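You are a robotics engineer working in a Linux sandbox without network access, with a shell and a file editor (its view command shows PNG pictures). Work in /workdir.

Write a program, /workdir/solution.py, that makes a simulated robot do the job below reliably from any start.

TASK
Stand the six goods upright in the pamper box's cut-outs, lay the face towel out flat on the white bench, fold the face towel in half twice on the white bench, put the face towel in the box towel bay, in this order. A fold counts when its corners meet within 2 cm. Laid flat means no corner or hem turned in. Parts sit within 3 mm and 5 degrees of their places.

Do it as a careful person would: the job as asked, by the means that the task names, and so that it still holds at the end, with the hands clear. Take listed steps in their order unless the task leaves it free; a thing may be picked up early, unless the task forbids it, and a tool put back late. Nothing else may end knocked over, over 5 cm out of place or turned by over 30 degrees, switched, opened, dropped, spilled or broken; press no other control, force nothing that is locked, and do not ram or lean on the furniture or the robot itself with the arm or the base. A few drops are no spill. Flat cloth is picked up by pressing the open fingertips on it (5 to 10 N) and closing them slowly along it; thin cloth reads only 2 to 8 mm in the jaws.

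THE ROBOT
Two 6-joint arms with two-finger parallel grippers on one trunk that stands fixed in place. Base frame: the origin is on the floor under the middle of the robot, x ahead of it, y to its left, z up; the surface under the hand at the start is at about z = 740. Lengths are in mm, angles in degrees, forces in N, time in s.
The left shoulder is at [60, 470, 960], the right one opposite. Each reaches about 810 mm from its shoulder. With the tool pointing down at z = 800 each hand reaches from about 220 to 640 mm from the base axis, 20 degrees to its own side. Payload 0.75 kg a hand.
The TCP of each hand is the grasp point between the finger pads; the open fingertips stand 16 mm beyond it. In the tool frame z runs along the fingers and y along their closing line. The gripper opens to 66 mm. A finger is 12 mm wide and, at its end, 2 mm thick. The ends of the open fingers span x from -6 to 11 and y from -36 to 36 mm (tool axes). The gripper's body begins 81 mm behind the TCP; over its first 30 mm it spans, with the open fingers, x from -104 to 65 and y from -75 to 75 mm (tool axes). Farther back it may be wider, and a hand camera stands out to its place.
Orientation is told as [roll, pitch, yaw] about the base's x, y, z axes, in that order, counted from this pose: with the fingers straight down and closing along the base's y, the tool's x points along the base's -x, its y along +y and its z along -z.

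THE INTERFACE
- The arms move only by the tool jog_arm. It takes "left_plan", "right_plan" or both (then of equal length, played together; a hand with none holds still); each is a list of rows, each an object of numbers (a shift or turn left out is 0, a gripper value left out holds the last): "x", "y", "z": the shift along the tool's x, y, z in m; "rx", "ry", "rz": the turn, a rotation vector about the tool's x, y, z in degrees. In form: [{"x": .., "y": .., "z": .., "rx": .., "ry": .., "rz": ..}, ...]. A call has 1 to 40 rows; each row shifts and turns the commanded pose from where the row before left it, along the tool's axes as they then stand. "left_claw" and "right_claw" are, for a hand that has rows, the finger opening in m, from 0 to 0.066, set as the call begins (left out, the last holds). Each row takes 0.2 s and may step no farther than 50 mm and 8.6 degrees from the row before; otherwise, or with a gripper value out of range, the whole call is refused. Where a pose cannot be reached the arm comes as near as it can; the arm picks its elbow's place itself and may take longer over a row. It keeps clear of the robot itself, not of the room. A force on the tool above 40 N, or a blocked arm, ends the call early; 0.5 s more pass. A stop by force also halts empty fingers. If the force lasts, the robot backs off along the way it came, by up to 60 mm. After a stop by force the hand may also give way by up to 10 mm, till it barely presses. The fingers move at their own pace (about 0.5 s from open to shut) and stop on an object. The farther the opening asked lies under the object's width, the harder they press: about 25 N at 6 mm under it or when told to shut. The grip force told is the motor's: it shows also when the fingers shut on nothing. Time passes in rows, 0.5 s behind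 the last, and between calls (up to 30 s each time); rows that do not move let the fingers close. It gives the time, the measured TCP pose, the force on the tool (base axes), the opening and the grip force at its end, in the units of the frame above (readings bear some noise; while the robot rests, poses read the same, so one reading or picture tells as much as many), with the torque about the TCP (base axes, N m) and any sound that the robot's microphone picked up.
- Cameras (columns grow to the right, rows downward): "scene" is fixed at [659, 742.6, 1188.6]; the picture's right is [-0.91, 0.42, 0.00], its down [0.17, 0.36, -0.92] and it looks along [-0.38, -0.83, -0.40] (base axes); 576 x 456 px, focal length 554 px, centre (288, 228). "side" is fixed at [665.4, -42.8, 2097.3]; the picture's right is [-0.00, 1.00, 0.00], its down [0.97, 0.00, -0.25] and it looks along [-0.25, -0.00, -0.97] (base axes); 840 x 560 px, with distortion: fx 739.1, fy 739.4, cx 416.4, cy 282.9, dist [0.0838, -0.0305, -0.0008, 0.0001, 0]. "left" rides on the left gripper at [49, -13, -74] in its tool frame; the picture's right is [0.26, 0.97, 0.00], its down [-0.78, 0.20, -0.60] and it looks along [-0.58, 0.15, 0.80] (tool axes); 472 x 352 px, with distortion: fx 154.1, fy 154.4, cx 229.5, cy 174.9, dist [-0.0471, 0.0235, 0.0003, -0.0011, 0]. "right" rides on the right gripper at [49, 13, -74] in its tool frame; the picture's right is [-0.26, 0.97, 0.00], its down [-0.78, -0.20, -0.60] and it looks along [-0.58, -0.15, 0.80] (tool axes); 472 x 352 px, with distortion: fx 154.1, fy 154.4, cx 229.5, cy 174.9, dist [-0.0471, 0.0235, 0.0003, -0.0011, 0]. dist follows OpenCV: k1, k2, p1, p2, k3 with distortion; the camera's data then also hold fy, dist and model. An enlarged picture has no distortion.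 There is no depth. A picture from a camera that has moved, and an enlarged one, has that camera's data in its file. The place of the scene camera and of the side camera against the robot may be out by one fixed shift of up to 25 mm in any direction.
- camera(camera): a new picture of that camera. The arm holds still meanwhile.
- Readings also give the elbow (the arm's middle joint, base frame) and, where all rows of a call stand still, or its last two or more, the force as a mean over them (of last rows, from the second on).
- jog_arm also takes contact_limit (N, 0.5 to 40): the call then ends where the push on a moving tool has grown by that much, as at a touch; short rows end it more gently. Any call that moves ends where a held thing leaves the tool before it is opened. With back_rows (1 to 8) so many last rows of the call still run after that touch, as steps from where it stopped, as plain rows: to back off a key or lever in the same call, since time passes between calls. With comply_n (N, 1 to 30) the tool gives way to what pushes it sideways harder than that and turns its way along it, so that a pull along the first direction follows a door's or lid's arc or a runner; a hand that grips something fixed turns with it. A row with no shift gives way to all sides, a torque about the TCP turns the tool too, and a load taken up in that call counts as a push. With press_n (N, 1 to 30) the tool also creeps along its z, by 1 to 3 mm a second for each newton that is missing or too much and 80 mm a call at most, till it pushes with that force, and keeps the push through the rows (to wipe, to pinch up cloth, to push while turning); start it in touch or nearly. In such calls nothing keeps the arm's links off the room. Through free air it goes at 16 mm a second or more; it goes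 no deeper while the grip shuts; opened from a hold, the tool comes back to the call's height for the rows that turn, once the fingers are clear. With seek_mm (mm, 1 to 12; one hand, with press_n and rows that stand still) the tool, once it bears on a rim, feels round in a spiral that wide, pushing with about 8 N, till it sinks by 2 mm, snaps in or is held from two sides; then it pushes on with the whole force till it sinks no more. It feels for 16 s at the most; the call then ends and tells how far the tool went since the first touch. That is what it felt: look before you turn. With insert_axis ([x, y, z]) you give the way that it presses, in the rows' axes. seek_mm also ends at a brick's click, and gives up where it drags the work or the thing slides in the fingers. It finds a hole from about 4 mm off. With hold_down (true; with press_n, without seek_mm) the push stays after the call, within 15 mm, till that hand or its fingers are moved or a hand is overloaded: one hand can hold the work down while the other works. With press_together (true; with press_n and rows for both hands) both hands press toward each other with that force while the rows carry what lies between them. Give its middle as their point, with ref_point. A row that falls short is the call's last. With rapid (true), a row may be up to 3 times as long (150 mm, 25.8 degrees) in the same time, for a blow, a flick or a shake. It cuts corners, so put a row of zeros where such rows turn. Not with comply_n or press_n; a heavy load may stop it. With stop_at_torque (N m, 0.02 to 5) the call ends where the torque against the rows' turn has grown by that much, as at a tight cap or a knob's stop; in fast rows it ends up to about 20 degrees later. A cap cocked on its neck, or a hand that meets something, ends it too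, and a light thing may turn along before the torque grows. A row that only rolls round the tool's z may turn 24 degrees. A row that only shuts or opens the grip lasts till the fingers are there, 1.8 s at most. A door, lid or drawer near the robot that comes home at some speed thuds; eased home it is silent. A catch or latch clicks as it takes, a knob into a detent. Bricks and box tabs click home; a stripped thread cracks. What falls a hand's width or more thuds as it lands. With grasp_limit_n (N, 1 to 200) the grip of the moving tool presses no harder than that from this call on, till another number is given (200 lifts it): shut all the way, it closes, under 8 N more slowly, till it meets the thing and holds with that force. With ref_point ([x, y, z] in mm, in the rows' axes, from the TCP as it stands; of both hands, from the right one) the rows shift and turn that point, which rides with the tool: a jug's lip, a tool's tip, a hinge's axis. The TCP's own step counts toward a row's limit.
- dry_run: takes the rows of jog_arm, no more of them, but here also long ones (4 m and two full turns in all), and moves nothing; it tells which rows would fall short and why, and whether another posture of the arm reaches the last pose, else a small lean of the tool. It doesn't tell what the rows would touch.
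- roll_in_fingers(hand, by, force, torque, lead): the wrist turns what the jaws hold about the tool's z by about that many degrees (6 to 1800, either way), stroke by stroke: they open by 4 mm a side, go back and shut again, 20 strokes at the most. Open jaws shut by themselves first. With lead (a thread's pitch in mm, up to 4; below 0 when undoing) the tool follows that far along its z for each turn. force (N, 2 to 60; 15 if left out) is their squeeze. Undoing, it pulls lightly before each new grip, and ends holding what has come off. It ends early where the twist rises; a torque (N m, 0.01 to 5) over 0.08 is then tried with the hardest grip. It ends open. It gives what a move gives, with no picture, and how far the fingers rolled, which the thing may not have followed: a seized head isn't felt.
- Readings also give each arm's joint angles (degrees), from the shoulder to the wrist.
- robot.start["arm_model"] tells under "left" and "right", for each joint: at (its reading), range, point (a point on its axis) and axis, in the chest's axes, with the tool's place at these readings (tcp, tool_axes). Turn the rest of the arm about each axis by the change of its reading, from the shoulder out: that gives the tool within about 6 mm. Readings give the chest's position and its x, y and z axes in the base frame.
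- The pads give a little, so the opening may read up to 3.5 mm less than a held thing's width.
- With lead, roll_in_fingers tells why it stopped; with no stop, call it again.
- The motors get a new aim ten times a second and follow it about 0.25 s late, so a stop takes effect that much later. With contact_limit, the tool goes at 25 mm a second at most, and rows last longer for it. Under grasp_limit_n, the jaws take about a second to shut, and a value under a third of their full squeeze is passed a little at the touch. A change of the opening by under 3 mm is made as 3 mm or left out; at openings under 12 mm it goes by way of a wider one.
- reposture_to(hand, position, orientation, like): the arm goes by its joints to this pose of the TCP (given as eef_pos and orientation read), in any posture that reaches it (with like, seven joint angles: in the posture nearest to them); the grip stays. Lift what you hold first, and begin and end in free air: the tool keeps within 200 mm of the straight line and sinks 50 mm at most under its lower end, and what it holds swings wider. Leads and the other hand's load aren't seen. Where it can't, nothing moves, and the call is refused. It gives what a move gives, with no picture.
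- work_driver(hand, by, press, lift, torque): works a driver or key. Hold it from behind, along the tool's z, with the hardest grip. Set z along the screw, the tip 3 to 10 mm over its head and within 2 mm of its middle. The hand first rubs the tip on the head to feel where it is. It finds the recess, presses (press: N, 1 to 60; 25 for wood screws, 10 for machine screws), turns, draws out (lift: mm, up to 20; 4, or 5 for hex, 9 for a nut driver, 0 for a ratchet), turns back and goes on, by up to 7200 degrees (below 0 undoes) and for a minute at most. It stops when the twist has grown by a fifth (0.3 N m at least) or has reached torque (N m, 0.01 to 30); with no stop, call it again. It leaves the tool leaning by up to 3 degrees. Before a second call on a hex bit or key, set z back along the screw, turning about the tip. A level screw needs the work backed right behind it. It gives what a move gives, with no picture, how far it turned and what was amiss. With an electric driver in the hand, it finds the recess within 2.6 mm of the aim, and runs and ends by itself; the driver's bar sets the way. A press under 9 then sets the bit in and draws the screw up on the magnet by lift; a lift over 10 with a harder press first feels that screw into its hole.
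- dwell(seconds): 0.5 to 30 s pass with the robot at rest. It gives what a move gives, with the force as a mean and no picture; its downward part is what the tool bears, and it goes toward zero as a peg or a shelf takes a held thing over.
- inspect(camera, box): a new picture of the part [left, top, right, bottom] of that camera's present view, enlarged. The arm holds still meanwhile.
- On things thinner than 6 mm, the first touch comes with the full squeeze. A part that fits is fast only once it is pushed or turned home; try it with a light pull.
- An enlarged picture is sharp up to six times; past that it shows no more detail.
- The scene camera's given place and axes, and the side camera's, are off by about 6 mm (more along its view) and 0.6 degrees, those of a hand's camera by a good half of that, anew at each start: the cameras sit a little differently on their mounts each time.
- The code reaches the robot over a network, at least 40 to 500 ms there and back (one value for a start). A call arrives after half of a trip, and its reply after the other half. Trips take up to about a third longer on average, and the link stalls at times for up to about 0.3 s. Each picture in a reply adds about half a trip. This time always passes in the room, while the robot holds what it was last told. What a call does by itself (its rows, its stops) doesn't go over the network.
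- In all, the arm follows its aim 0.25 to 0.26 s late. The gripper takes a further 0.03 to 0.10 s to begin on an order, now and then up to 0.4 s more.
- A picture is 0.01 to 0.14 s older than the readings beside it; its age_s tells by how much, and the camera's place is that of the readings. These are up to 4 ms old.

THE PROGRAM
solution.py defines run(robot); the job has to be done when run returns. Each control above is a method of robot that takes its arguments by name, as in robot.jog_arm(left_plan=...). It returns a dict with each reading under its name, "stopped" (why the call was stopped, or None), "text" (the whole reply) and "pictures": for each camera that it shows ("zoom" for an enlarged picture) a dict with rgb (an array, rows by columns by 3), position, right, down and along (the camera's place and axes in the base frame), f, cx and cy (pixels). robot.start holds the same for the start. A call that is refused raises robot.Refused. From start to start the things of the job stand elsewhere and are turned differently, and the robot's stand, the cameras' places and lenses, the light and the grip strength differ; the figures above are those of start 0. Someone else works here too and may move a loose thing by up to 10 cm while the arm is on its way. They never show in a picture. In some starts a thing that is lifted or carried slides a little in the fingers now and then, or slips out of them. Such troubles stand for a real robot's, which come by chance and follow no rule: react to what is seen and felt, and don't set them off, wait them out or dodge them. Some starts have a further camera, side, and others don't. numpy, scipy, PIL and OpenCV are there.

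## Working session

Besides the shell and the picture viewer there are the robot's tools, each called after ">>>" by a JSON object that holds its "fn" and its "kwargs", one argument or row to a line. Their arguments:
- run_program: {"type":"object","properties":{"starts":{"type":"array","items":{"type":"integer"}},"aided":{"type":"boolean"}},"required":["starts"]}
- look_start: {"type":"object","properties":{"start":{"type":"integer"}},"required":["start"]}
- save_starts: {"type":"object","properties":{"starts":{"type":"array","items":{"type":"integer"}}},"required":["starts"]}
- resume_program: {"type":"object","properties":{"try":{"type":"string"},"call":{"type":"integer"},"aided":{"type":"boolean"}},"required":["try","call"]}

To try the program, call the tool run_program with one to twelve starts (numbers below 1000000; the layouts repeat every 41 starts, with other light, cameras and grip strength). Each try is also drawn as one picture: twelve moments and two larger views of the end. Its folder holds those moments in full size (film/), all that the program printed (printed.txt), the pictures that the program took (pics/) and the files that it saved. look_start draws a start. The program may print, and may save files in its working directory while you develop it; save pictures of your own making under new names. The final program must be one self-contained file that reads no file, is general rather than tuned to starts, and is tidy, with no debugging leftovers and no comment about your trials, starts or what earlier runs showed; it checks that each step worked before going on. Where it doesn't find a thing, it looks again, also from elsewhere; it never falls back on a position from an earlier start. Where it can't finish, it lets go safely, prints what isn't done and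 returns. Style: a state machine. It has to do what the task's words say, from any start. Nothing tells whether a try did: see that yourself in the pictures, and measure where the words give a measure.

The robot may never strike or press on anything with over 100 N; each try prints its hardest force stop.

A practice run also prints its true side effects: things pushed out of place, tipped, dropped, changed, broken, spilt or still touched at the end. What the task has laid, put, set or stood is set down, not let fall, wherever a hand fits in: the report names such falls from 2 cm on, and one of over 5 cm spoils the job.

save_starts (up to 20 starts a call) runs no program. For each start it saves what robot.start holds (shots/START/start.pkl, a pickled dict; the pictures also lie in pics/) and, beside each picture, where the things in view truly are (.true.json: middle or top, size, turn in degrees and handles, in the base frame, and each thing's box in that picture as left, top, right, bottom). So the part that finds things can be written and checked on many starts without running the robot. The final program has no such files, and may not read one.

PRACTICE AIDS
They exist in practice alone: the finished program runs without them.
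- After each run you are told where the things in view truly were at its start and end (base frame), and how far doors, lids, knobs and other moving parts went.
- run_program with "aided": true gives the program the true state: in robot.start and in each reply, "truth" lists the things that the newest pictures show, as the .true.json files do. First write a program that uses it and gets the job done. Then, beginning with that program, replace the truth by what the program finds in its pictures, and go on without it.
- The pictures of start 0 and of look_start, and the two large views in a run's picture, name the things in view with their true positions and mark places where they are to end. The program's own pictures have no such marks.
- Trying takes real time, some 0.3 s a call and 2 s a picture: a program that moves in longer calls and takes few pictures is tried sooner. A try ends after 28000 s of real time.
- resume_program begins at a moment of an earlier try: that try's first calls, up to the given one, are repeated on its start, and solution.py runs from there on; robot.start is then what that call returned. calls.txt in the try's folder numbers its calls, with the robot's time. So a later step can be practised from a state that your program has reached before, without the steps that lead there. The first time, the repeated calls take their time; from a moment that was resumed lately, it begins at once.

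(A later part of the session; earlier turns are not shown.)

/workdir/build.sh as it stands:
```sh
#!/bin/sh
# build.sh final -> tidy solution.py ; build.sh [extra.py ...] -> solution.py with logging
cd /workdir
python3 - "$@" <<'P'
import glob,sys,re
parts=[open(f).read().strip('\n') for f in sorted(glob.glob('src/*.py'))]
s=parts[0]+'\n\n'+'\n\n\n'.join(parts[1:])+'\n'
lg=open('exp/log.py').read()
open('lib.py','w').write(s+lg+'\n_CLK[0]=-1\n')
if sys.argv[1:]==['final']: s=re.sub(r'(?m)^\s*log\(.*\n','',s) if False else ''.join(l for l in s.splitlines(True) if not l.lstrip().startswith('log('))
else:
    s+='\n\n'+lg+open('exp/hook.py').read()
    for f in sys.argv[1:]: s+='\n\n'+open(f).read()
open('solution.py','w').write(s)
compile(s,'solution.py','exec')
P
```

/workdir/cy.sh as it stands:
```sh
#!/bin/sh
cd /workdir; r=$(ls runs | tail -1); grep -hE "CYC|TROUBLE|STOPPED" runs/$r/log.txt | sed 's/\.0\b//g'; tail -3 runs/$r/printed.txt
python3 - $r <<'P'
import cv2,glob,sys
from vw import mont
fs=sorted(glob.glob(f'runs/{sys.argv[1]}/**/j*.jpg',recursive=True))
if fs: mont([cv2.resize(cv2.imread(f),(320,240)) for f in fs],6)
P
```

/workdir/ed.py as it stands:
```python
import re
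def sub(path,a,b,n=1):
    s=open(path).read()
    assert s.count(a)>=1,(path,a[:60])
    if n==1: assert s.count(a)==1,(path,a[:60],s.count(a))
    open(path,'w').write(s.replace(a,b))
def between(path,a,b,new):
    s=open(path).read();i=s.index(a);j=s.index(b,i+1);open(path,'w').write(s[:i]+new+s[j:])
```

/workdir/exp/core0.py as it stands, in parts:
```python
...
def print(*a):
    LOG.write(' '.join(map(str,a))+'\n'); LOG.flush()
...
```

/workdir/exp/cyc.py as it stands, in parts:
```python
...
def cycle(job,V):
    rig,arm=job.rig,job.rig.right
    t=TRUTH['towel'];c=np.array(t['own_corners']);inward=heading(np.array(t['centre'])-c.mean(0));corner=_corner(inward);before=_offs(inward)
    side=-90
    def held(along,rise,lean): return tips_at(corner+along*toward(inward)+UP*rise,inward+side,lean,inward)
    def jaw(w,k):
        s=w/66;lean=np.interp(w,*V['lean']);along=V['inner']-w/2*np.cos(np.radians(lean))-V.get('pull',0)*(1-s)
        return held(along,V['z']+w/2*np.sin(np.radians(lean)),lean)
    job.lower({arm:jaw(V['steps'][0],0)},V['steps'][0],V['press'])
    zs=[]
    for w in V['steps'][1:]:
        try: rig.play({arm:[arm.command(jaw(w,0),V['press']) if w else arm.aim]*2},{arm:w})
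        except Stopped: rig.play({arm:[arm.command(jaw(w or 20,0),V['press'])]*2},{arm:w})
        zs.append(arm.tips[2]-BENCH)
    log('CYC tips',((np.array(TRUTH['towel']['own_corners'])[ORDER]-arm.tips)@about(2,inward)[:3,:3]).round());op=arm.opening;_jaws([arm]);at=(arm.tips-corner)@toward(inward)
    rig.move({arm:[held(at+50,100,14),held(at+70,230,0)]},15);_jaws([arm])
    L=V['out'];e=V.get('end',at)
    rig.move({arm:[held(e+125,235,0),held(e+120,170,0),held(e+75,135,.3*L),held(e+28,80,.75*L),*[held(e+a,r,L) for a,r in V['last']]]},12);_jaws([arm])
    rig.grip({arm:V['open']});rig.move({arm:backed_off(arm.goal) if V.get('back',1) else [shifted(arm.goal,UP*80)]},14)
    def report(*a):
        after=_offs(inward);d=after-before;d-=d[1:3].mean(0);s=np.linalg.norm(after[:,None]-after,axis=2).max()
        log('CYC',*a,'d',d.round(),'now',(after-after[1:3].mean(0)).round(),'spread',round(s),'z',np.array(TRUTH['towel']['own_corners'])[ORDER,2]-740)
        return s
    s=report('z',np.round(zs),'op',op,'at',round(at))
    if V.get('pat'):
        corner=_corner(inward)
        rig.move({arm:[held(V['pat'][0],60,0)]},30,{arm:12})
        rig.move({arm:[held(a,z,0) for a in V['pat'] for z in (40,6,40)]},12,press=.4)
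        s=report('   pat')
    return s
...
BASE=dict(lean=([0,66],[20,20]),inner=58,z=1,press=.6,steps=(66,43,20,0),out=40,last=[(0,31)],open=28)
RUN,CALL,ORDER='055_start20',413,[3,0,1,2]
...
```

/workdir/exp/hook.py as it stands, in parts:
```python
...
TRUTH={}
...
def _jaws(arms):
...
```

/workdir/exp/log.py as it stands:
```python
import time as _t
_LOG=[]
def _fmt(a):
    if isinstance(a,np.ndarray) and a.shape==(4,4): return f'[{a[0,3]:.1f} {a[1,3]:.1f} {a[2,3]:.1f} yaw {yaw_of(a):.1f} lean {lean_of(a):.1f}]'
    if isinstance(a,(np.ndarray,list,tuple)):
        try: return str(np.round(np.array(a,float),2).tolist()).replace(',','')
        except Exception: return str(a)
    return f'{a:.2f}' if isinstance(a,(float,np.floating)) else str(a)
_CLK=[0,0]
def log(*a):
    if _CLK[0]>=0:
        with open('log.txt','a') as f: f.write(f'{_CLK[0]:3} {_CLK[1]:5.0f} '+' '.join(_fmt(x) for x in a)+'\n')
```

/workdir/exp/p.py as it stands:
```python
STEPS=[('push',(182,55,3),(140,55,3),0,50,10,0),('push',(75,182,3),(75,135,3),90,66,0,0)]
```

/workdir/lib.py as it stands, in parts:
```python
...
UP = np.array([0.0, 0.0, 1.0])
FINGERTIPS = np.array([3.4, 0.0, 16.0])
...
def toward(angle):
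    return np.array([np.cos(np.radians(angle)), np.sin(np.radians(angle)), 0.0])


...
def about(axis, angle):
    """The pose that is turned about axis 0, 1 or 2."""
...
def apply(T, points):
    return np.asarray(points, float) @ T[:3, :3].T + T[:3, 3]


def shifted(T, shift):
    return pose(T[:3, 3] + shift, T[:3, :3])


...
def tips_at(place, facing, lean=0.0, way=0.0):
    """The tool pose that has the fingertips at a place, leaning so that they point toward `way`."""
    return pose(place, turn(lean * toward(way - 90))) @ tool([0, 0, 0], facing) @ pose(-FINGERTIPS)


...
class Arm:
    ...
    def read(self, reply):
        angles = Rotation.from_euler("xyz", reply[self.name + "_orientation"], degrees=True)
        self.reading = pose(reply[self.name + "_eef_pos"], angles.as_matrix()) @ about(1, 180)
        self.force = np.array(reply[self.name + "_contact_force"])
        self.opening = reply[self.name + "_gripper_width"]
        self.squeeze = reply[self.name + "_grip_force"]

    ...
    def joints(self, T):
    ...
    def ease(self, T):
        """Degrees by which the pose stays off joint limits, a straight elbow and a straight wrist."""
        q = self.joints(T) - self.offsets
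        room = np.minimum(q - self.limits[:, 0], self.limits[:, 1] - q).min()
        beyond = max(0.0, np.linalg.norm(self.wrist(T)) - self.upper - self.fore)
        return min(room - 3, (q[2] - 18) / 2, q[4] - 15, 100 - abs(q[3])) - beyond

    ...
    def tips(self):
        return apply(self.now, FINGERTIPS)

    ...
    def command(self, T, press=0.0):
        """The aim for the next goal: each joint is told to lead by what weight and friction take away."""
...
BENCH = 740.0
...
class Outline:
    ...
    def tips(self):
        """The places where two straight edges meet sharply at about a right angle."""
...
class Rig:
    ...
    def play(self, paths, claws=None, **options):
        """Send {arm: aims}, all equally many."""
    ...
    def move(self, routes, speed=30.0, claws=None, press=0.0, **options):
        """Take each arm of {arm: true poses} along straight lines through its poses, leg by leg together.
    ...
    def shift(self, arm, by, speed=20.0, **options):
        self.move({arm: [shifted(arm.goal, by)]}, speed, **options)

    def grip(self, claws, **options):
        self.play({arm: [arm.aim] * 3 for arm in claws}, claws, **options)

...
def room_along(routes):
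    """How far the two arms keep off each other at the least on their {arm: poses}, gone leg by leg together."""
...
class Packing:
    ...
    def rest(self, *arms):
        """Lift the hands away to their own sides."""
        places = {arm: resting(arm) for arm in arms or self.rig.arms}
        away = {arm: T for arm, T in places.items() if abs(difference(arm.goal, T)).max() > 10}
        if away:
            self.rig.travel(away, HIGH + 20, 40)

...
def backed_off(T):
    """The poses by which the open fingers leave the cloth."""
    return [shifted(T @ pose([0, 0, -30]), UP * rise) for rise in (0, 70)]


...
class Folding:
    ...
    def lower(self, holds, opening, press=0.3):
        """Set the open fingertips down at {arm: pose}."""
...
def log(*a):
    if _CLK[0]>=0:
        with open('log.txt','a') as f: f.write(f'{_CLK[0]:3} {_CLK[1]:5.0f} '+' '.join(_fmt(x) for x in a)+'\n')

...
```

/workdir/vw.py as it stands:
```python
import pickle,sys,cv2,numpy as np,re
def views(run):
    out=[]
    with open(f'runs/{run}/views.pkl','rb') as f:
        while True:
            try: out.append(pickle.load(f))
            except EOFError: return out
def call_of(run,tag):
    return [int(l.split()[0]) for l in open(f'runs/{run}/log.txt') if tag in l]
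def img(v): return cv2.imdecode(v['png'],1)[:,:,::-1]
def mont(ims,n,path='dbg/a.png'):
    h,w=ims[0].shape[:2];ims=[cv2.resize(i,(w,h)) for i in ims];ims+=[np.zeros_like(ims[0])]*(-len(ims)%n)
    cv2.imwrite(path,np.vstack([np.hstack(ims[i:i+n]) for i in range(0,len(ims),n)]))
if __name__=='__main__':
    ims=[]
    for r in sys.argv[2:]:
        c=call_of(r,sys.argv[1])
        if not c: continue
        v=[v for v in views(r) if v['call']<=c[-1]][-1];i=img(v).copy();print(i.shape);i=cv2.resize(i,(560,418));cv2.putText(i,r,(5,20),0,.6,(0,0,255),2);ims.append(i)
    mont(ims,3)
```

>>> {"fn": "resume_program", "kwargs": {
  "try": "057_start20",
  "call": 437,
  "aided": true
}}

```text
start 20: the program crashed; ended at 853 s after 20 calls; force stops 1, the hardest at 41 N; side effects: pamper box is still touched; picture: runs/062_start20/film.png
truly, at the start (base frame, mm): pamper box middle [508.0, -58.0, 760.0], turned -92.0 degrees; lip balm middle [567.0, -204.0, 773.0], turned -146.0 degrees; guest soap middle [486.0, -251.0, 764.0], turned -152.0 degrees; salts tube middle [417.0, -306.0, 784.0], turned -52.0 degrees; butter tin middle [278.0, -445.0, 761.0], turned -144.0 degrees; bath oil bottle middle [359.0, -255.0, 781.0], turned 133.0 degrees; beeswax candle middle [504.0, -501.0, 764.0], turned 175.0 degrees; face towel middle [395.0, 289.0, 761.0], its own corners [[463.0, 307.0, 757.0], [410.0, 246.0, 742.0], [475.0, 262.0, 743.0], [291.0, 392.0, 743.0]], 24% lying open; white bench top [540.0, 10.0, 740.0], turned -90.0 degrees; box towel bay top [443.0, -56.0, 744.0], turned -92.0 degrees
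truly, at the end (base frame, mm): pamper box middle [585.0, -403.0, 760.0], turned -90.0 degrees; lip balm middle [650.0, -337.0, 787.0], turned -109.0 degrees; guest soap middle [650.0, -401.0, 778.0], turned -90.0 degrees; salts tube middle [650.0, -468.0, 798.0], turned -45.0 degrees; butter tin middle [711.0, -342.0, 775.0], turned 178.0 degrees; bath oil bottle middle [712.0, -403.0, 795.0], turned -180.0 degrees; beeswax candle middle [713.0, -464.0, 778.0], turned -150.0 degrees; face towel middle [503.0, -411.0, 760.0], its own corners [[439.0, -480.0, 754.0], [428.0, -477.0, 758.0], [427.0, -465.0, 766.0], [448.0, -478.0, 747.0]], 25% lying open; white bench top [540.0, 10.0, 740.0], turned -90.0 degrees; box towel bay top [520.0, -404.0, 744.0], turned -90.0 degrees
Traceback (most recent call last):
  File "solution.py", line 2085, in run
    if s[0]=='push': push(job,*s[1:])
                     ~~~~^^^^^^^^^^^^
  File "solution.py", line 2079, in push
    rig.move({arm:[A]},8);rig.correct([arm],1);_jaws([arm]);rig.move({arm:[B]},6);log('CYC pushed',arm.tips-apply(B,FINGERTIPS),arm.force);_jaws([arm]);rep('pushing')
    ~~~~~~~~^^^^^^^^^^^^^
  File "solution.py", line 934, in move
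    self.play(paths, claws, **options)
    ~~~~~~~~~^^^^^^^^^^^^^^^^^^^^^^^^^
  File "solution.py", line 920, in play
    raise Stopped(reply["stopped"] or "a pose is out of reach")
<run_path>.Stopped: stopped in row 7 (right hand): the force on the tool passed its limit at 41 N (the readings are from after the stop); the commanded pose is now the measured one
```

```bash
cd /workdir && ./cy.sh
```

```text
440   827 CYC start gap to walls(near,side) [[41 18] [34 17] [23 19] [22 31]] z [3 10 14 23] spread 23 
448   839 CYC pushed [1.6 0.42 1.61] [11.1 0 -4.5]
450   839 CYC pushing gap to walls(near,side) [[27 22] [18 21] [7 23] [6 35]] z [3 10 14 23] spread 25 
453   842 CYC push gap to walls(near,side) [[27 22] [18 21] [7 23] [6 35]] z [3 10 14 22] spread 25 
457   852 STOPPED stopped in row 7 (right hand): the force on the tool passed its limit at 41 N (the readings are from after the stop); the commanded pose is now the measured one
  File "solution.py", line 920, in play
    raise Stopped(reply["stopped"] or "a pose is out of reach")
<run_path>.Stopped: stopped in row 7 (right hand): the force on the tool passed its limit at 41 N (the readings are from after the stop); the commanded pose is now the measured one
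```

View /workdir/dbg/a.png

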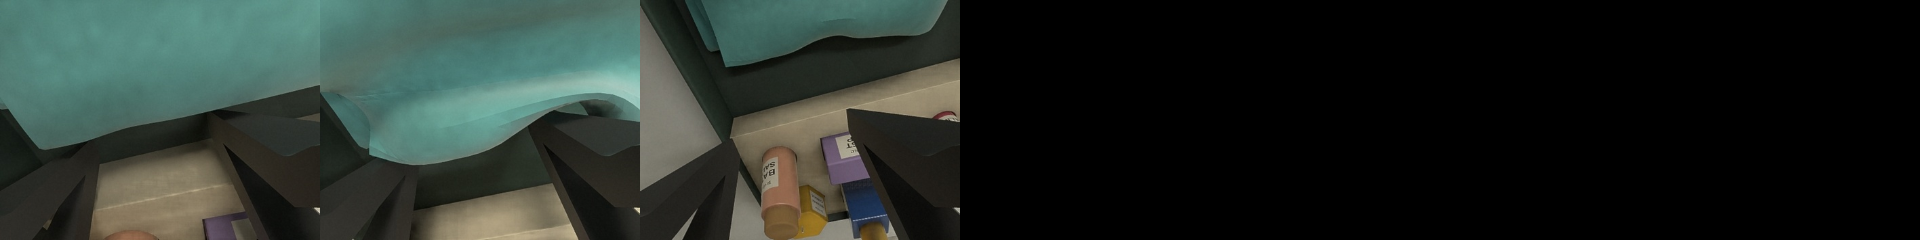

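```bash
cd /workdir && python3 - <<'EOF'
import glob,re,numpy as np
for r in sorted(glob.glob('runs/051_*')+glob.glob('runs/05[3-7]_*')+glob.glob('runs/050_*')):
    L=open(r+'/log.txt').read().splitlines();st='';out=[]
    for l in L:
        if '== ' in l: st=l.split()[-1]
        if 'pinched' in l and st in('fold','stow','fold_again','fold_once') and '| T' in l:
            c=np.array(re.findall(r'-?[\d.]+',l.split('| T')[1].split('open')[0]),float).reshape(4,3)
            out.append(st+str((c[:,2]-740).astype(int).tolist()))
    print(r[5:],*out)
EOF
```

```text
050_start0
050_start1 fold_once[2, 4, 3, 3] fold_again[20, 20, 3, 10] stow[36, 23, 11, 40]
050_start10 fold_once[2, 5, 4, 3] fold_again[25, 18, 5, 5] stow[27, 18, 11, 38]
050_start11 fold_once[15, 5, 4, 3] fold_again[16, 23, 4, 3] fold_again[11, 23, 4, 4] stow[37, 25, 13, 46]
050_start2 fold_once[2, 4, 4, 3] fold_again[20, 19, 5, 3] stow[27, 16, 9, 40]
050_start3 fold_once[3, 7, 3, 3]
050_start4 fold_once[4, 4, 11, 4] fold_again[25, 3, 9, 34] stow[36, 11, 18, 19]
050_start5 fold_once[2, 4, 3, 7] fold_again[27, 20, 3, 5] stow[24, 11, 3, 40]
050_start6 fold_once[18, 8, 3, 3] fold_once[23, 5, 4, 3] fold_again[7, 19, 3, 3]
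050_start7 fold_once[2, 5, 5, 3] fold_again[29, 18, 6, 3] stow[20, 14, 8, 41]
050_start8 fold_once[2, 4, 4, 6] fold_again[26, 20, 4, 11] stow[30, 15, 10, 38]
050_start9 fold_once[7, 6, 14, 5] fold_again[14, 3, 9, 43] stow[32, 10, 18, 22]
051_start13 fold[2, 15, 3, 3] fold[15, 10, 3, 3] stow[22, 25, 43, 17]
051_start14 fold[9, 6, 7, 6] fold[9, 32, 5, 3] stow[18, 13, 41, 12]
051_start16 fold[10, 3, 5, 5] fold[9, 27, 4, 3] stow[23, 26, 44, 13]
051_start17 fold[2, 4, 6, 4] fold[13, 30, 5, 4] stow[28, 43, 22, 11]
051_start18
051_start20 fold[2, 5, 4, 3] fold[14, 25, 5, 3] stow[26, 33, 34, 10]
051_start21
051_start23 fold[18, 5, 3, 3] fold[6, 29, 4, 3] stow[19, 23, 30, 12]
051_start24
051_start25 fold[2, 21, 3, 3] fold[14, 7, 3, 3] stow[28, 42, 42, 12]
051_start27 fold[3, 5, 3, 5] fold[14, 25, 9, 5] stow[26, 44, 27, 11]
051_start28
053_start20 fold[14, 24, 8, 3]
054_start20 fold[14, 24, 8, 3] stow[12, 32, 26, 9]
055_start20 fold[14, 21, 7, 3] stow[16, 28, 24, 7]
056_start20 stow[29, 39, 33, 7]
057_start20 stow[27, 37, 33, 7]
```

```bash
cd /workdir && python3 - <<'EOF'
from ed import *
between('exp/cyc.py',"    rig.move({arm:[held(at+50,100,14)","    def report","""    L=V['out'];e=V.get('end',at)
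    if V.get('lift',1):
        rig.move({arm:[held(at+50,100,14),held(at+70,230,0)]},15);_jaws([arm])
        rig.move({arm:[held(e+125,235,0),held(e+120,170,0),held(e+75,135,.3*L),held(e+28,80,.75*L),*[held(e+a,r,L) for a,r in V['last']]]},12)
    if V.get('rev'):
        rig.move({arm:[jaw(22,0)]},6,press=V['press']);_jaws([arm])
        for w in V['rev']:
            try: rig.play({arm:[arm.command(jaw(w,0),V['press'])]*2},{arm:w})
            except Stopped: pass
        _jaws([arm]);rig.shift(arm,UP*80,14)
    else:
        _jaws([arm]);rig.grip({arm:V['open']});rig.move({arm:backed_off(arm.goal) if V.get('back',1) else [shifted(arm.goal,UP*80)]},14)
""")
open('exp/p.py','w').write("B=dict(BASE,lean=([0,14,20,43,66],[30,30,24,12,9]),inner=58,steps=(66,50,36,22,0),out=30,last=[(0,25)],rev=(22,38,54))\nVARS=[dict(B,lift=0),B,B,B]\n")
EOF
./build.sh exp/cyc.py exp/p.py
```

```text
(no output)
```

>>> {"fn": "resume_program", "kwargs": {
  "try": "055_start20",
  "call": 413,
  "aided": true
}}

```text
start 20: the program ran to its end; ended at 862 s after 52 calls; force stops 0; side effects: none; picture: runs/063_start20/film.png
truly, at the start (base frame, mm): pamper box middle [508.0, -58.0, 760.0], turned -92.0 degrees; lip balm middle [567.0, -204.0, 773.0], turned -146.0 degrees; guest soap middle [486.0, -251.0, 764.0], turned -152.0 degrees; salts tube middle [417.0, -306.0, 784.0], turned -52.0 degrees; butter tin middle [278.0, -445.0, 761.0], turned -144.0 degrees; bath oil bottle middle [359.0, -255.0, 781.0], turned 133.0 degrees; beeswax candle middle [504.0, -501.0, 764.0], turned 175.0 degrees; face towel middle [395.0, 289.0, 761.0], its own corners [[463.0, 307.0, 757.0], [410.0, 246.0, 742.0], [475.0, 262.0, 743.0], [291.0, 392.0, 743.0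]], 24% lying open; white bench top [540.0, 10.0, 740.0], turned -90.0 degrees; box towel bay top [443.0, -56.0, 744.0], turned -92.0 degrees
truly, at the end (base frame, mm): pamper box middle [584.0, -404.0, 760.0], turned -90.0 degrees; lip balm middle [648.0, -337.0, 787.0], turned -109.0 degrees; guest soap middle [649.0, -401.0, 778.0], turned -90.0 degrees; salts tube middle [649.0, -468.0, 798.0], turned -45.0 degrees; butter tin middle [710.0, -342.0, 775.0], turned 178.0 degrees; bath oil bottle middle [710.0, -403.0, 795.0], turned -180.0 degrees; beeswax candle middle [712.0, -464.0, 778.0], turned -149.0 degrees; face towel middle [391.0, -74.0, 753.0], its own corners [[427.0, -145.0, 754.0], [414.0, -158.0, 757.0], [403.0, -151.0, 760.0], [384.0, -188.0, 743.0]], 28% lying open; white bench top [540.0, 10.0, 740.0], turned -90.0 degrees; box towel bay top [519.0, -404.0, 744.0], turned -90.0 degrees
```

```bash
cd /workdir && ./cy.sh
```

```text
421   800 CYC tips [[-3 3 4] [-13 -6 23] [-19 3 37] [-9 6 35]]
429   806 CYC z [5 6 7 8] op 9.50 at 48 d [[12 -3] [-1 -1] [1 1] [-4 2]] now [[13 1] [3 -4] [-3 4] [8 12]] spread 17 z [4 12 19 24]
436   816 CYC tips [[-4 -3 7] [-13 -10 26] [-16 2 39] [-11 4 40]]
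447   834 CYC z [4 6 6 7] op 9.10 at 48 d [[3 6] [1 -2] [-1 2] [-1 7]] now [[16 7] [4 -6] [-4 6] [7 19]] spread 25 z [16 28 35 35]
454   843 CYC tips [[-7 -5 12] [-14 -16 27] [-16 -6 41] [-10 2 37]]
465   862 CYC z [6 7 7 9] op 9.50 at 50 d [[-51 32] [2 -1] [-2 1] [-7 -1]] now [[-34 38] [6 -7] [-6 7] [1 17]] spread 61 z [3 14 17 20]
```

View /workdir/dbg/a.png

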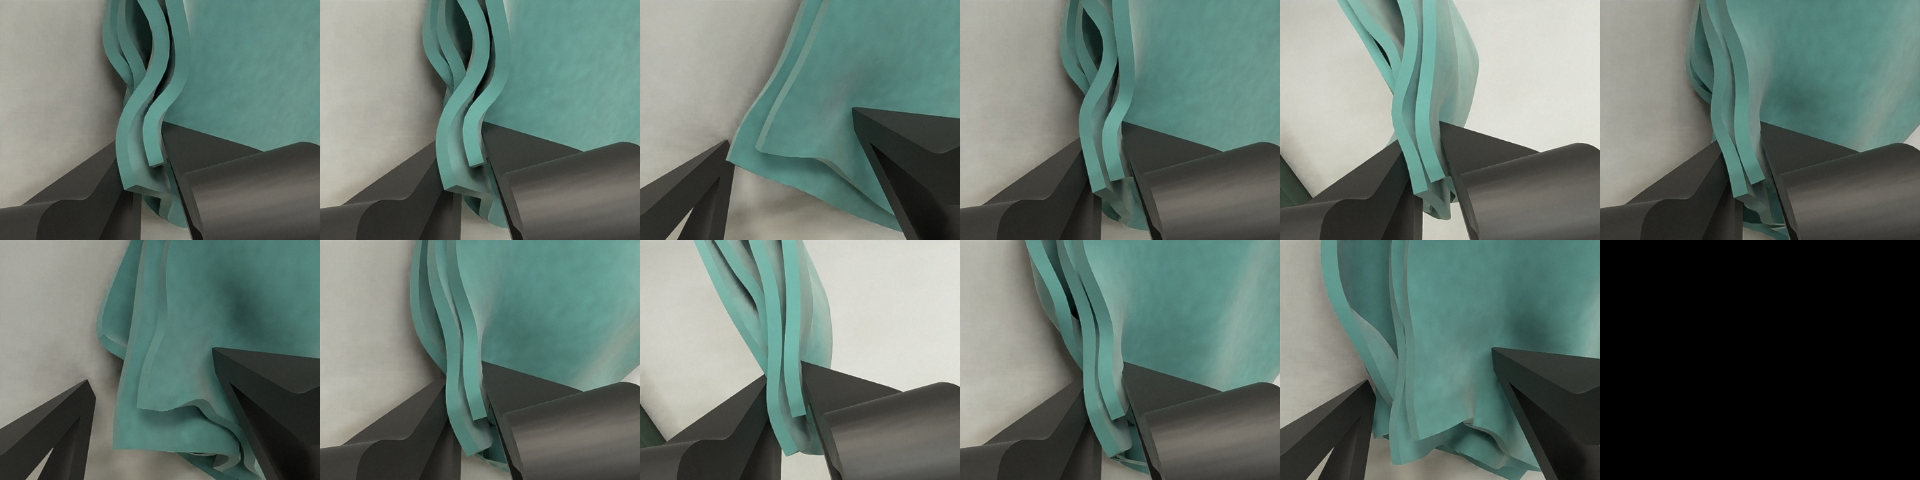

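```bash
cd /workdir && python3 - <<'EOF'
from ed import *
between('exp/cyc.py',"    job.lower({arm:jaw(","    log('CYC tips'","""    zs=[]
    if V.get('shovel'):
        S=V['shovel'];w=V.get('wide',66);sn,cs=np.sin(np.radians(S)),np.cos(np.radians(S))
        def sh(a,z=0): return held(a+(w/2+2)*cs,z+(w/2+2)*sn,S)
        if V.get('hold'):
            H=tips_at(corner+V['hold']*toward(inward)+UP*12,-90+V.get('hf',0),V.get('hl',25),inward+180)
            log('CYC ease',rig.left.ease(H),room_along({rig.left:[H,H],arm:[sh(0),sh(V['adv'])]}))
            job.lower({rig.left:H},V.get('ho',40),.4)
        log('CYC ease',arm.ease(sh(-12)),arm.joints(sh(-12)))
        job.lower({arm:sh(-12,-1)},w,V['press']);_jaws([arm])
        for a in (V['adv']/2,V['adv']):
            rig.move({arm:[sh(a,-1)]},V.get('v',4),press=V['press']);_jaws([arm])
            log('CYC adv',((np.array(TRUTH['towel']['own_corners'])[ORDER]-corner)@about(2,inward)[:3,:3]).round(),(arm.tips-apply(sh(a),FINGERTIPS)).round(),arm.force)
        rig.grip({arm:0})
        if V.get('hold'): rig.shift(rig.left,UP*60,14);job.rest(rig.left)
    else:
      job.lower({arm:jaw(V['steps'][0],0)},V['steps'][0],V['press'])
      for w in V['steps'][1:]:
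        try: rig.play({arm:[arm.command(jaw(w,0),V['press']) if w else arm.aim]*2},{arm:w})
        except Stopped: rig.play({arm:[arm.command(jaw(w or 20,0),V['press'])]*2},{arm:w})
        zs.append(arm.tips[2]-BENCH)
""")
open('exp/p.py','w').write("B=dict(BASE,shovel=58,adv=36,press=.1,out=40,last=[(0,28)])\nVARS=[B]\n")
EOF
./build.sh exp/cyc.py exp/p.py
```

```text
(no output)
```

>>> {"fn": "resume_program", "kwargs": {
  "try": "055_start20",
  "call": 413,
  "aided": true
}}

```text
start 20: the program ran to its end; ended at 817 s after 17 calls; force stops 0; side effects: none; picture: runs/064_start20/film.png
truly, at the start (base frame, mm): pamper box middle [508.0, -58.0, 760.0], turned -92.0 degrees; lip balm middle [567.0, -204.0, 773.0], turned -146.0 degrees; guest soap middle [486.0, -251.0, 764.0], turned -152.0 degrees; salts tube middle [417.0, -306.0, 784.0], turned -52.0 degrees; butter tin middle [278.0, -445.0, 761.0], turned -144.0 degrees; bath oil bottle middle [359.0, -255.0, 781.0], turned 133.0 degrees; beeswax candle middle [504.0, -501.0, 764.0], turned 175.0 degrees; face towel middle [395.0, 289.0, 761.0], its own corners [[463.0, 307.0, 757.0], [410.0, 246.0, 742.0], [475.0, 262.0, 743.0], [291.0, 392.0, 743.0]], 24% lying open; white bench top [540.0, 10.0, 740.0], turned -90.0 degrees; box towel bay top [443.0, -56.0, 744.0], turned -92.0 degrees
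truly, at the end (base frame, mm): pamper box middle [584.0, -404.0, 760.0], turned -90.0 degrees; lip balm middle [648.0, -337.0, 787.0], turned -109.0 degrees; guest soap middle [649.0, -401.0, 778.0], turned -90.0 degrees; salts tube middle [649.0, -468.0, 798.0], turned -45.0 degrees; butter tin middle [710.0, -342.0, 775.0], turned 178.0 degrees; bath oil bottle middle [710.0, -403.0, 795.0], turned -180.0 degrees; beeswax candle middle [712.0, -464.0, 778.0], turned -149.0 degrees; face towel middle [385.0, -46.0, 752.0], its own corners [[401.0, -156.0, 745.0], [381.0, -150.0, 752.0], [371.0, -134.0, 759.0], [328.0, -126.0, 749.0]], 31% lying open; white bench top [540.0, 10.0, 740.0], turned -90.0 degrees; box towel bay top [519.0, -404.0, 744.0], turned -90.0 degrees
```

```bash
cd /workdir && ./cy.sh
```

```text
414   788 CYC ease 7.93 [20.56 50.87 102.98 90.55 53.55 -58.69]
420   798 CYC adv [[12 2 3] [7 -6 14] [0 1 20] [16 6 23]] [9 -7 -1] [-5.3 -7.4 6.9]
422   800 CYC adv [[32 4 3] [14 -3 18] [6 6 25] [20 10 23]] [6 -5 -1] [-4.1 -4.8 4.2]
423   802 CYC tips [[-38 5 -18] [-27 3 16] [-30 10 26] [-18 18 22]]
430   817 CYC z [] op 6.50 at 56 d [[29 58] [-7 -7] [7 7] [7 10]] now [[29 62] [-3 -10] [3 10] [20 19]] spread 79 z [9 5 12 19]
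```

View /workdir/dbg/a.png

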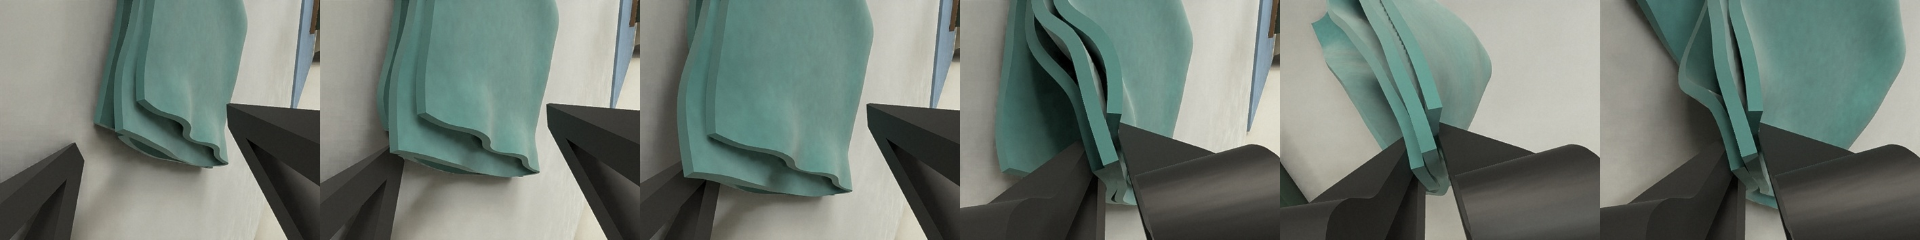

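```bash
cd /workdir && python3 - <<'EOF'
from ed import *
sub('exp/cyc.py',"""held(at+70,230,0)]},15);_jaws([arm])
""","""held(at+70,230,0)]},15);_jaws([arm])
        if V.get('flip'):
            side=90;rig.move({arm:[held(at+70,235,0)]},25);before[:,1]*=-1
            ORDER.reverse();before=before[::-1]
""")
open('exp/p.py','w').write("B=dict(BASE,flip=1,lean=([0,14,20,43,66],[30,30,24,12,9]),inner=58,steps=(66,50,36,22,0),out=35,last=[(0,28)])\nVARS=[B]*4\n")
EOF
./build.sh exp/cyc.py exp/p.py
```

```text
(no output)
```

>>> {"fn": "resume_program", "kwargs": {
  "try": "055_start20",
  "call": 413,
  "aided": true
}}

```text
start 20: the program crashed; ended at 838 s after 18 calls; force stops 0; side effects: none; picture: runs/065_start20/film.png
truly, at the start (base frame, mm): pamper box middle [508.0, -58.0, 760.0], turned -92.0 degrees; lip balm middle [567.0, -204.0, 773.0], turned -146.0 degrees; guest soap middle [486.0, -251.0, 764.0], turned -152.0 degrees; salts tube middle [417.0, -306.0, 784.0], turned -52.0 degrees; butter tin middle [278.0, -445.0, 761.0], turned -144.0 degrees; bath oil bottle middle [359.0, -255.0, 781.0], turned 133.0 degrees; beeswax candle middle [504.0, -501.0, 764.0], turned 175.0 degrees; face towel middle [395.0, 289.0, 761.0], its own corners [[463.0, 307.0, 757.0], [410.0, 246.0, 742.0], [475.0, 262.0, 743.0], [291.0, 392.0, 743.0]], 24% lying open; white bench top [540.0, 10.0, 740.0], turned -90.0 degrees; box towel bay top [443.0, -56.0, 744.0], turned -92.0 degrees
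truly, at the end (base frame, mm): pamper box middle [584.0, -404.0, 760.0], turned -90.0 degrees; lip balm middle [648.0, -337.0, 787.0], turned -109.0 degrees; guest soap middle [649.0, -401.0, 778.0], turned -90.0 degrees; salts tube middle [649.0, -468.0, 798.0], turned -45.0 degrees; butter tin middle [710.0, -342.0, 775.0], turned 178.0 degrees; bath oil bottle middle [710.0, -403.0, 795.0], turned -180.0 degrees; beeswax candle middle [712.0, -464.0, 778.0], turned -149.0 degrees; face towel middle [399.0, -123.0, 766.0], its own corners [[340.0, -116.0, 791.0], [359.0, -142.0, 806.0], [373.0, -125.0, 809.0], [335.0, -112.0, 779.0]], 19% lying open; white bench top [540.0, 10.0, 740.0], turned -90.0 degrees; box towel bay top [519.0, -404.0, 744.0], turned -90.0 degrees
Traceback (most recent call last):
  File "solution.py", line 2137, in run
    if cycle(job,V)>45: break
       ~~~~~^^^^^^^
  File "solution.py", line 2121, in cycle
    _jaws([arm]);rig.grip({arm:V['open']});rig.move({arm:backed_off(arm.goal) if V.get('back',1) else [shifted(arm.goal,UP*80)]},14)
                                           ~~~~~~~~^^^^^^^^^^^^^^^^^^^^^^^^^^^^^^^^^^^^^^^^^^^^^^^^^^^^^^^^^^^^^^^^^^^^^^^^^^^^^^^^^
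  File "solution.py", line 934, in move
    self.play(paths, claws, **options)
    ~~~~~~~~~^^^^^^^^^^^^^^^^^^^^^^^^^
  File "solution.py", line 920, in play
    raise Stopped(reply["stopped"] or "a pose is out of reach")
<run_path>.Stopped: a pose is out of reach
```

```bash
cd /workdir && ./cy.sh
```

```text
421   800 CYC tips [[-4 2 4] [-12 -7 23] [-18 2 39] [-9 5 36]]
  File "solution.py", line 920, in play
    raise Stopped(reply["stopped"] or "a pose is out of reach")
<run_path>.Stopped: a pose is out of reach
```

```bash
cd /workdir && python3 - <<'EOF'
from ed import *
sub('exp/cyc.py',"""            side=90;rig.move({arm:[held(at+70,235,0)]},25);before[:,1]*=-1
""","""            side=-side;inward=0 if side>0 else 90;corner=np.array([450,-150,BENCH])-105*toward(inward);rig.move({arm:[held(at+125,235,0)]},25);before[:,1]*=-1
""")
sub('exp/cyc.py',"    side=-90\n","    side=-90 if inward>45 else 90\n")
EOF
./build.sh exp/cyc.py exp/p.py
```

```text
(no output)
```

>>> {"fn": "resume_program", "kwargs": {
  "try": "055_start20",
  "call": 413,
  "aided": true
}}

```text
start 20: the program ran to its end; ended at 849 s after 32 calls; force stops 0; side effects: none; picture: runs/066_start20/film.png
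truly, at the start (base frame, mm): pamper box middle [508.0, -58.0, 760.0], turned -92.0 degrees; lip balm middle [567.0, -204.0, 773.0], turned -146.0 degrees; guest soap middle [486.0, -251.0, 764.0], turned -152.0 degrees; salts tube middle [417.0, -306.0, 784.0], turned -52.0 degrees; butter tin middle [278.0, -445.0, 761.0], turned -144.0 degrees; bath oil bottle middle [359.0, -255.0, 781.0], turned 133.0 degrees; beeswax candle middle [504.0, -501.0, 764.0], turned 175.0 degrees; face towel middle [395.0, 289.0, 761.0], its own corners [[463.0, 307.0, 757.0], [410.0, 246.0, 742.0], [475.0, 262.0, 743.0], [291.0, 392.0, 743.0]], 24% lying open; white bench top [540.0, 10.0, 740.0], turned -90.0 degrees; box towel bay top [443.0, -56.0, 744.0], turned -92.0 degrees
truly, at the end (base frame, mm): pamper box middle [584.0, -404.0, 760.0], turned -90.0 degrees; lip balm middle [648.0, -337.0, 787.0], turned -109.0 degrees; guest soap middle [649.0, -401.0, 778.0], turned -90.0 degrees; salts tube middle [649.0, -468.0, 798.0], turned -45.0 degrees; butter tin middle [710.0, -342.0, 775.0], turned 178.0 degrees; bath oil bottle middle [710.0, -403.0, 795.0], turned -180.0 degrees; beeswax candle middle [712.0, -464.0, 778.0], turned -149.0 degrees; face towel middle [457.0, -176.0, 753.0], its own corners [[430.0, -285.0, 749.0], [460.0, -264.0, 758.0], [453.0, -240.0, 764.0], [422.0, -283.0, 743.0]], 29% lying open; white bench top [540.0, 10.0, 740.0], turned -90.0 degrees; box towel bay top [519.0, -404.0, 744.0], turned -90.0 degrees
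```

```bash
cd /workdir && ./cy.sh
```

```text
421   800 CYC tips [[-4 2 3] [-11 -2 20] [-16 0 38] [-9 4 36]]
429   819 CYC z [5 6 6 8] op 9.90 at 49 d [[-21 -7] [-6 -1] [6 1] [27 -2]] now [[-8 -17] [-9 -4] [9 4] [28 -6]] spread 38 z [18 32 38 41]
435   828 STOPPED stopped in row 2 (right hand): the held thing left the tool; the commanded pose is now the measured one
437   831 CYC tips [[-6 -8 7] [-17 -4 32] [-5 6 31] [-0 4 19]]
445   849 CYC z [8 9 11 11] op 11.40 at 50 d [[-37 21] [-19 20] [19 -20] [40 -26]] now [[-8 23] [-10 15] [10 -15] [35 -8]] spread 53 z [3 9 18 24]
```

```bash
cd /workdir && cat > exp/p.py <<'EOF'
JAWS=()
B=dict(BASE,lean=([0,14,20,43,66],[30,30,26,15,11]),inner=52,steps=(60,42,24,0),out=5,last=[(0,24)],open=44)
VARS=[B]*6
EOF
./build.sh exp/cyc.py exp/p.py
```

```text
(no output)
```

>>> {"fn": "resume_program", "kwargs": {
  "try": "055_start20",
  "call": 413,
  "aided": true
}}

```text
start 20: the program ran to its end; ended at 858 s after 31 calls; force stops 0; side effects: none; picture: runs/067_start20/film.png
truly, at the start (base frame, mm): pamper box middle [508.0, -58.0, 760.0], turned -92.0 degrees; lip balm middle [567.0, -204.0, 773.0], turned -146.0 degrees; guest soap middle [486.0, -251.0, 764.0], turned -152.0 degrees; salts tube middle [417.0, -306.0, 784.0], turned -52.0 degrees; butter tin middle [278.0, -445.0, 761.0], turned -144.0 degrees; bath oil bottle middle [359.0, -255.0, 781.0], turned 133.0 degrees; beeswax candle middle [504.0, -501.0, 764.0], turned 175.0 degrees; face towel middle [395.0, 289.0, 761.0], its own corners [[463.0, 307.0, 757.0], [410.0, 246.0, 742.0], [475.0, 262.0, 743.0], [291.0, 392.0, 743.0]], 24% lying open; white bench top [540.0, 10.0, 740.0], turned -90.0 degrees; box towel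 bay top [443.0, -56.0, 744.0], turned -92.0 degrees
truly, at the end (base frame, mm): pamper box middle [584.0, -404.0, 760.0], turned -90.0 degrees; lip balm middle [648.0, -337.0, 787.0], turned -109.0 degrees; guest soap middle [649.0, -401.0, 778.0], turned -90.0 degrees; salts tube middle [649.0, -468.0, 798.0], turned -45.0 degrees; butter tin middle [710.0, -342.0, 775.0], turned 178.0 degrees; bath oil bottle middle [710.0, -403.0, 795.0], turned -180.0 degrees; beeswax candle middle [712.0, -464.0, 778.0], turned -149.0 degrees; face towel middle [381.0, -103.0, 753.0], its own corners [[385.0, -211.0, 752.0], [402.0, -180.0, 771.0], [393.0, -171.0, 770.0], [364.0, -205.0, 743.0]], 30% lying open; white bench top [540.0, 10.0, 740.0], turned -90.0 degrees; box towel bay top [519.0, -404.0, 744.0], turned -90.0 degrees
```

```bash
cd /workdir && ./cy.sh
```

```text
420   798 CYC tips [[-3 1 5] [-9 -12 18] [-19 -0 37] [-8 4 32]]
424   813 CYC z [5 5 6] op 9.50 at 43 d [[5 16] [-7 5] [7 -5] [4 -4]] now [[5 20] [-3 2] [3 -2] [17 5]] spread 22 z [5 11 21 23]
430   821 CYC tips [[-5 9 8] [-9 -11 18] [-9 -14 26] [-3 -7 22]]
434   835 CYC z [5 5 6] op 9.10 at 43 d [[-7 10] [-8 6] [8 -6] [7 -5]] now [[-5 31] [-12 8] [12 -8] [23 2]] spread 42 z [3 8 21 27]
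440   843 CYC tips [[-6 11 10] [-7 -13 19] [-5 -21 11] [2 -13 2]]
444   858 CYC z [5 5 7] op 6.50 at 44 d [[-7 -2] [-4 -1] [4 1] [1 1]] now [[-11 29] [-16 8] [16 -8] [24 2]] spread 45 z [3 12 31 30]
```

```bash
cd /workdir && cat > exp/p.py <<'EOF'
JAWS=('right',)
B=dict(BASE,lean=([0,22,30,48,66],[12,12,9,5.5,4]),inner=52,z=0,press=.8,steps=(62,44,26,0),out=20,last=[(0,26)],open=40)
VARS=[B]*5
EOF
./build.sh exp/cyc.py exp/p.py
```

```text
(no output)
```

>>> {"fn": "resume_program", "kwargs": {
  "try": "055_start20",
  "call": 413,
  "aided": true
}}

```text
start 20: the program ran to its end; ended at 861 s after 40 calls; force stops 0; side effects: none; picture: runs/068_start20/film.png
truly, at the start (base frame, mm): pamper box middle [508.0, -58.0, 760.0], turned -92.0 degrees; lip balm middle [567.0, -204.0, 773.0], turned -146.0 degrees; guest soap middle [486.0, -251.0, 764.0], turned -152.0 degrees; salts tube middle [417.0, -306.0, 784.0], turned -52.0 degrees; butter tin middle [278.0, -445.0, 761.0], turned -144.0 degrees; bath oil bottle middle [359.0, -255.0, 781.0], turned 133.0 degrees; beeswax candle middle [504.0, -501.0, 764.0], turned 175.0 degrees; face towel middle [395.0, 289.0, 761.0], its own corners [[463.0, 307.0, 757.0], [410.0, 246.0, 742.0], [475.0, 262.0, 743.0], [291.0, 392.0, 743.0]], 24% lying open; white bench top [540.0, 10.0, 740.0], turned -90.0 degrees; box towel bay top [443.0, -56.0, 744.0], turned -92.0 degrees
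truly, at the end (base frame, mm): pamper box middle [584.0, -404.0, 760.0], turned -90.0 degrees; lip balm middle [648.0, -337.0, 787.0], turned -109.0 degrees; guest soap middle [649.0, -401.0, 778.0], turned -90.0 degrees; salts tube middle [649.0, -468.0, 798.0], turned -45.0 degrees; butter tin middle [710.0, -342.0, 775.0], turned 178.0 degrees; bath oil bottle middle [710.0, -403.0, 795.0], turned -180.0 degrees; beeswax candle middle [712.0, -464.0, 778.0], turned -149.0 degrees; face towel middle [369.0, -47.0, 751.0], its own corners [[302.0, -104.0, 748.0], [380.0, -176.0, 748.0], [372.0, -168.0, 756.0], [287.0, -79.0, 745.0]], 35% lying open; white bench top [540.0, 10.0, 740.0], turned -90.0 degrees; box towel bay top [519.0, -404.0, 744.0], turned -90.0 degrees
```

```bash
cd /workdir && ./cy.sh; grep down runs/068*/log.txt
```

```text
420   798 CYC tips [[-1 4 2] [-3 -9 15] [-9 1 39] [-1 5 34]]
427   814 CYC z [6 7 8] op 8.70 at 42 d [[12 -2] [-3 -2] [3 2] [-2 3]] now [[13 2] [0 -5] [-0 5] [11 13]] spread 21 z [4 11 21 25]
433   822 CYC tips [[-22 3 3] [-2 -6 10] [-7 3 30] [-2 0 33]]
440   837 CYC z [6 6 8] op 8.00 at 44 d [[9 25] [3 2] [-3 -2] [-6 -2]] now [[21 26] [3 -3] [-3 3] [5 11]] spread 34 z [11 6 17 25]
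446   846 CYC tips [[-24 22 -1] [-2 -8 -3] [-3 0 16] [-4 -6 35]]
453   861 CYC z [8 9 11] op 6.10 at 45 d [[37 31] [28 45] [-28 -45] [-28 -45]] now [[55 60] [31 43] [-31 -43] [-24 -34]] spread 134 z [5 8 8 16]
417   795 down ('right', '[0.88 0.32 2.81]', '[-6.0 -5.6 19.1]')
430   819 down ('right', '[-0.05 1.4 3.13]', '[-6.1 -5.6 18.3]')
443   842 down ('right', '[0.52 1.82 4.86]', '[-6.5 -6.6 20.0]')
```

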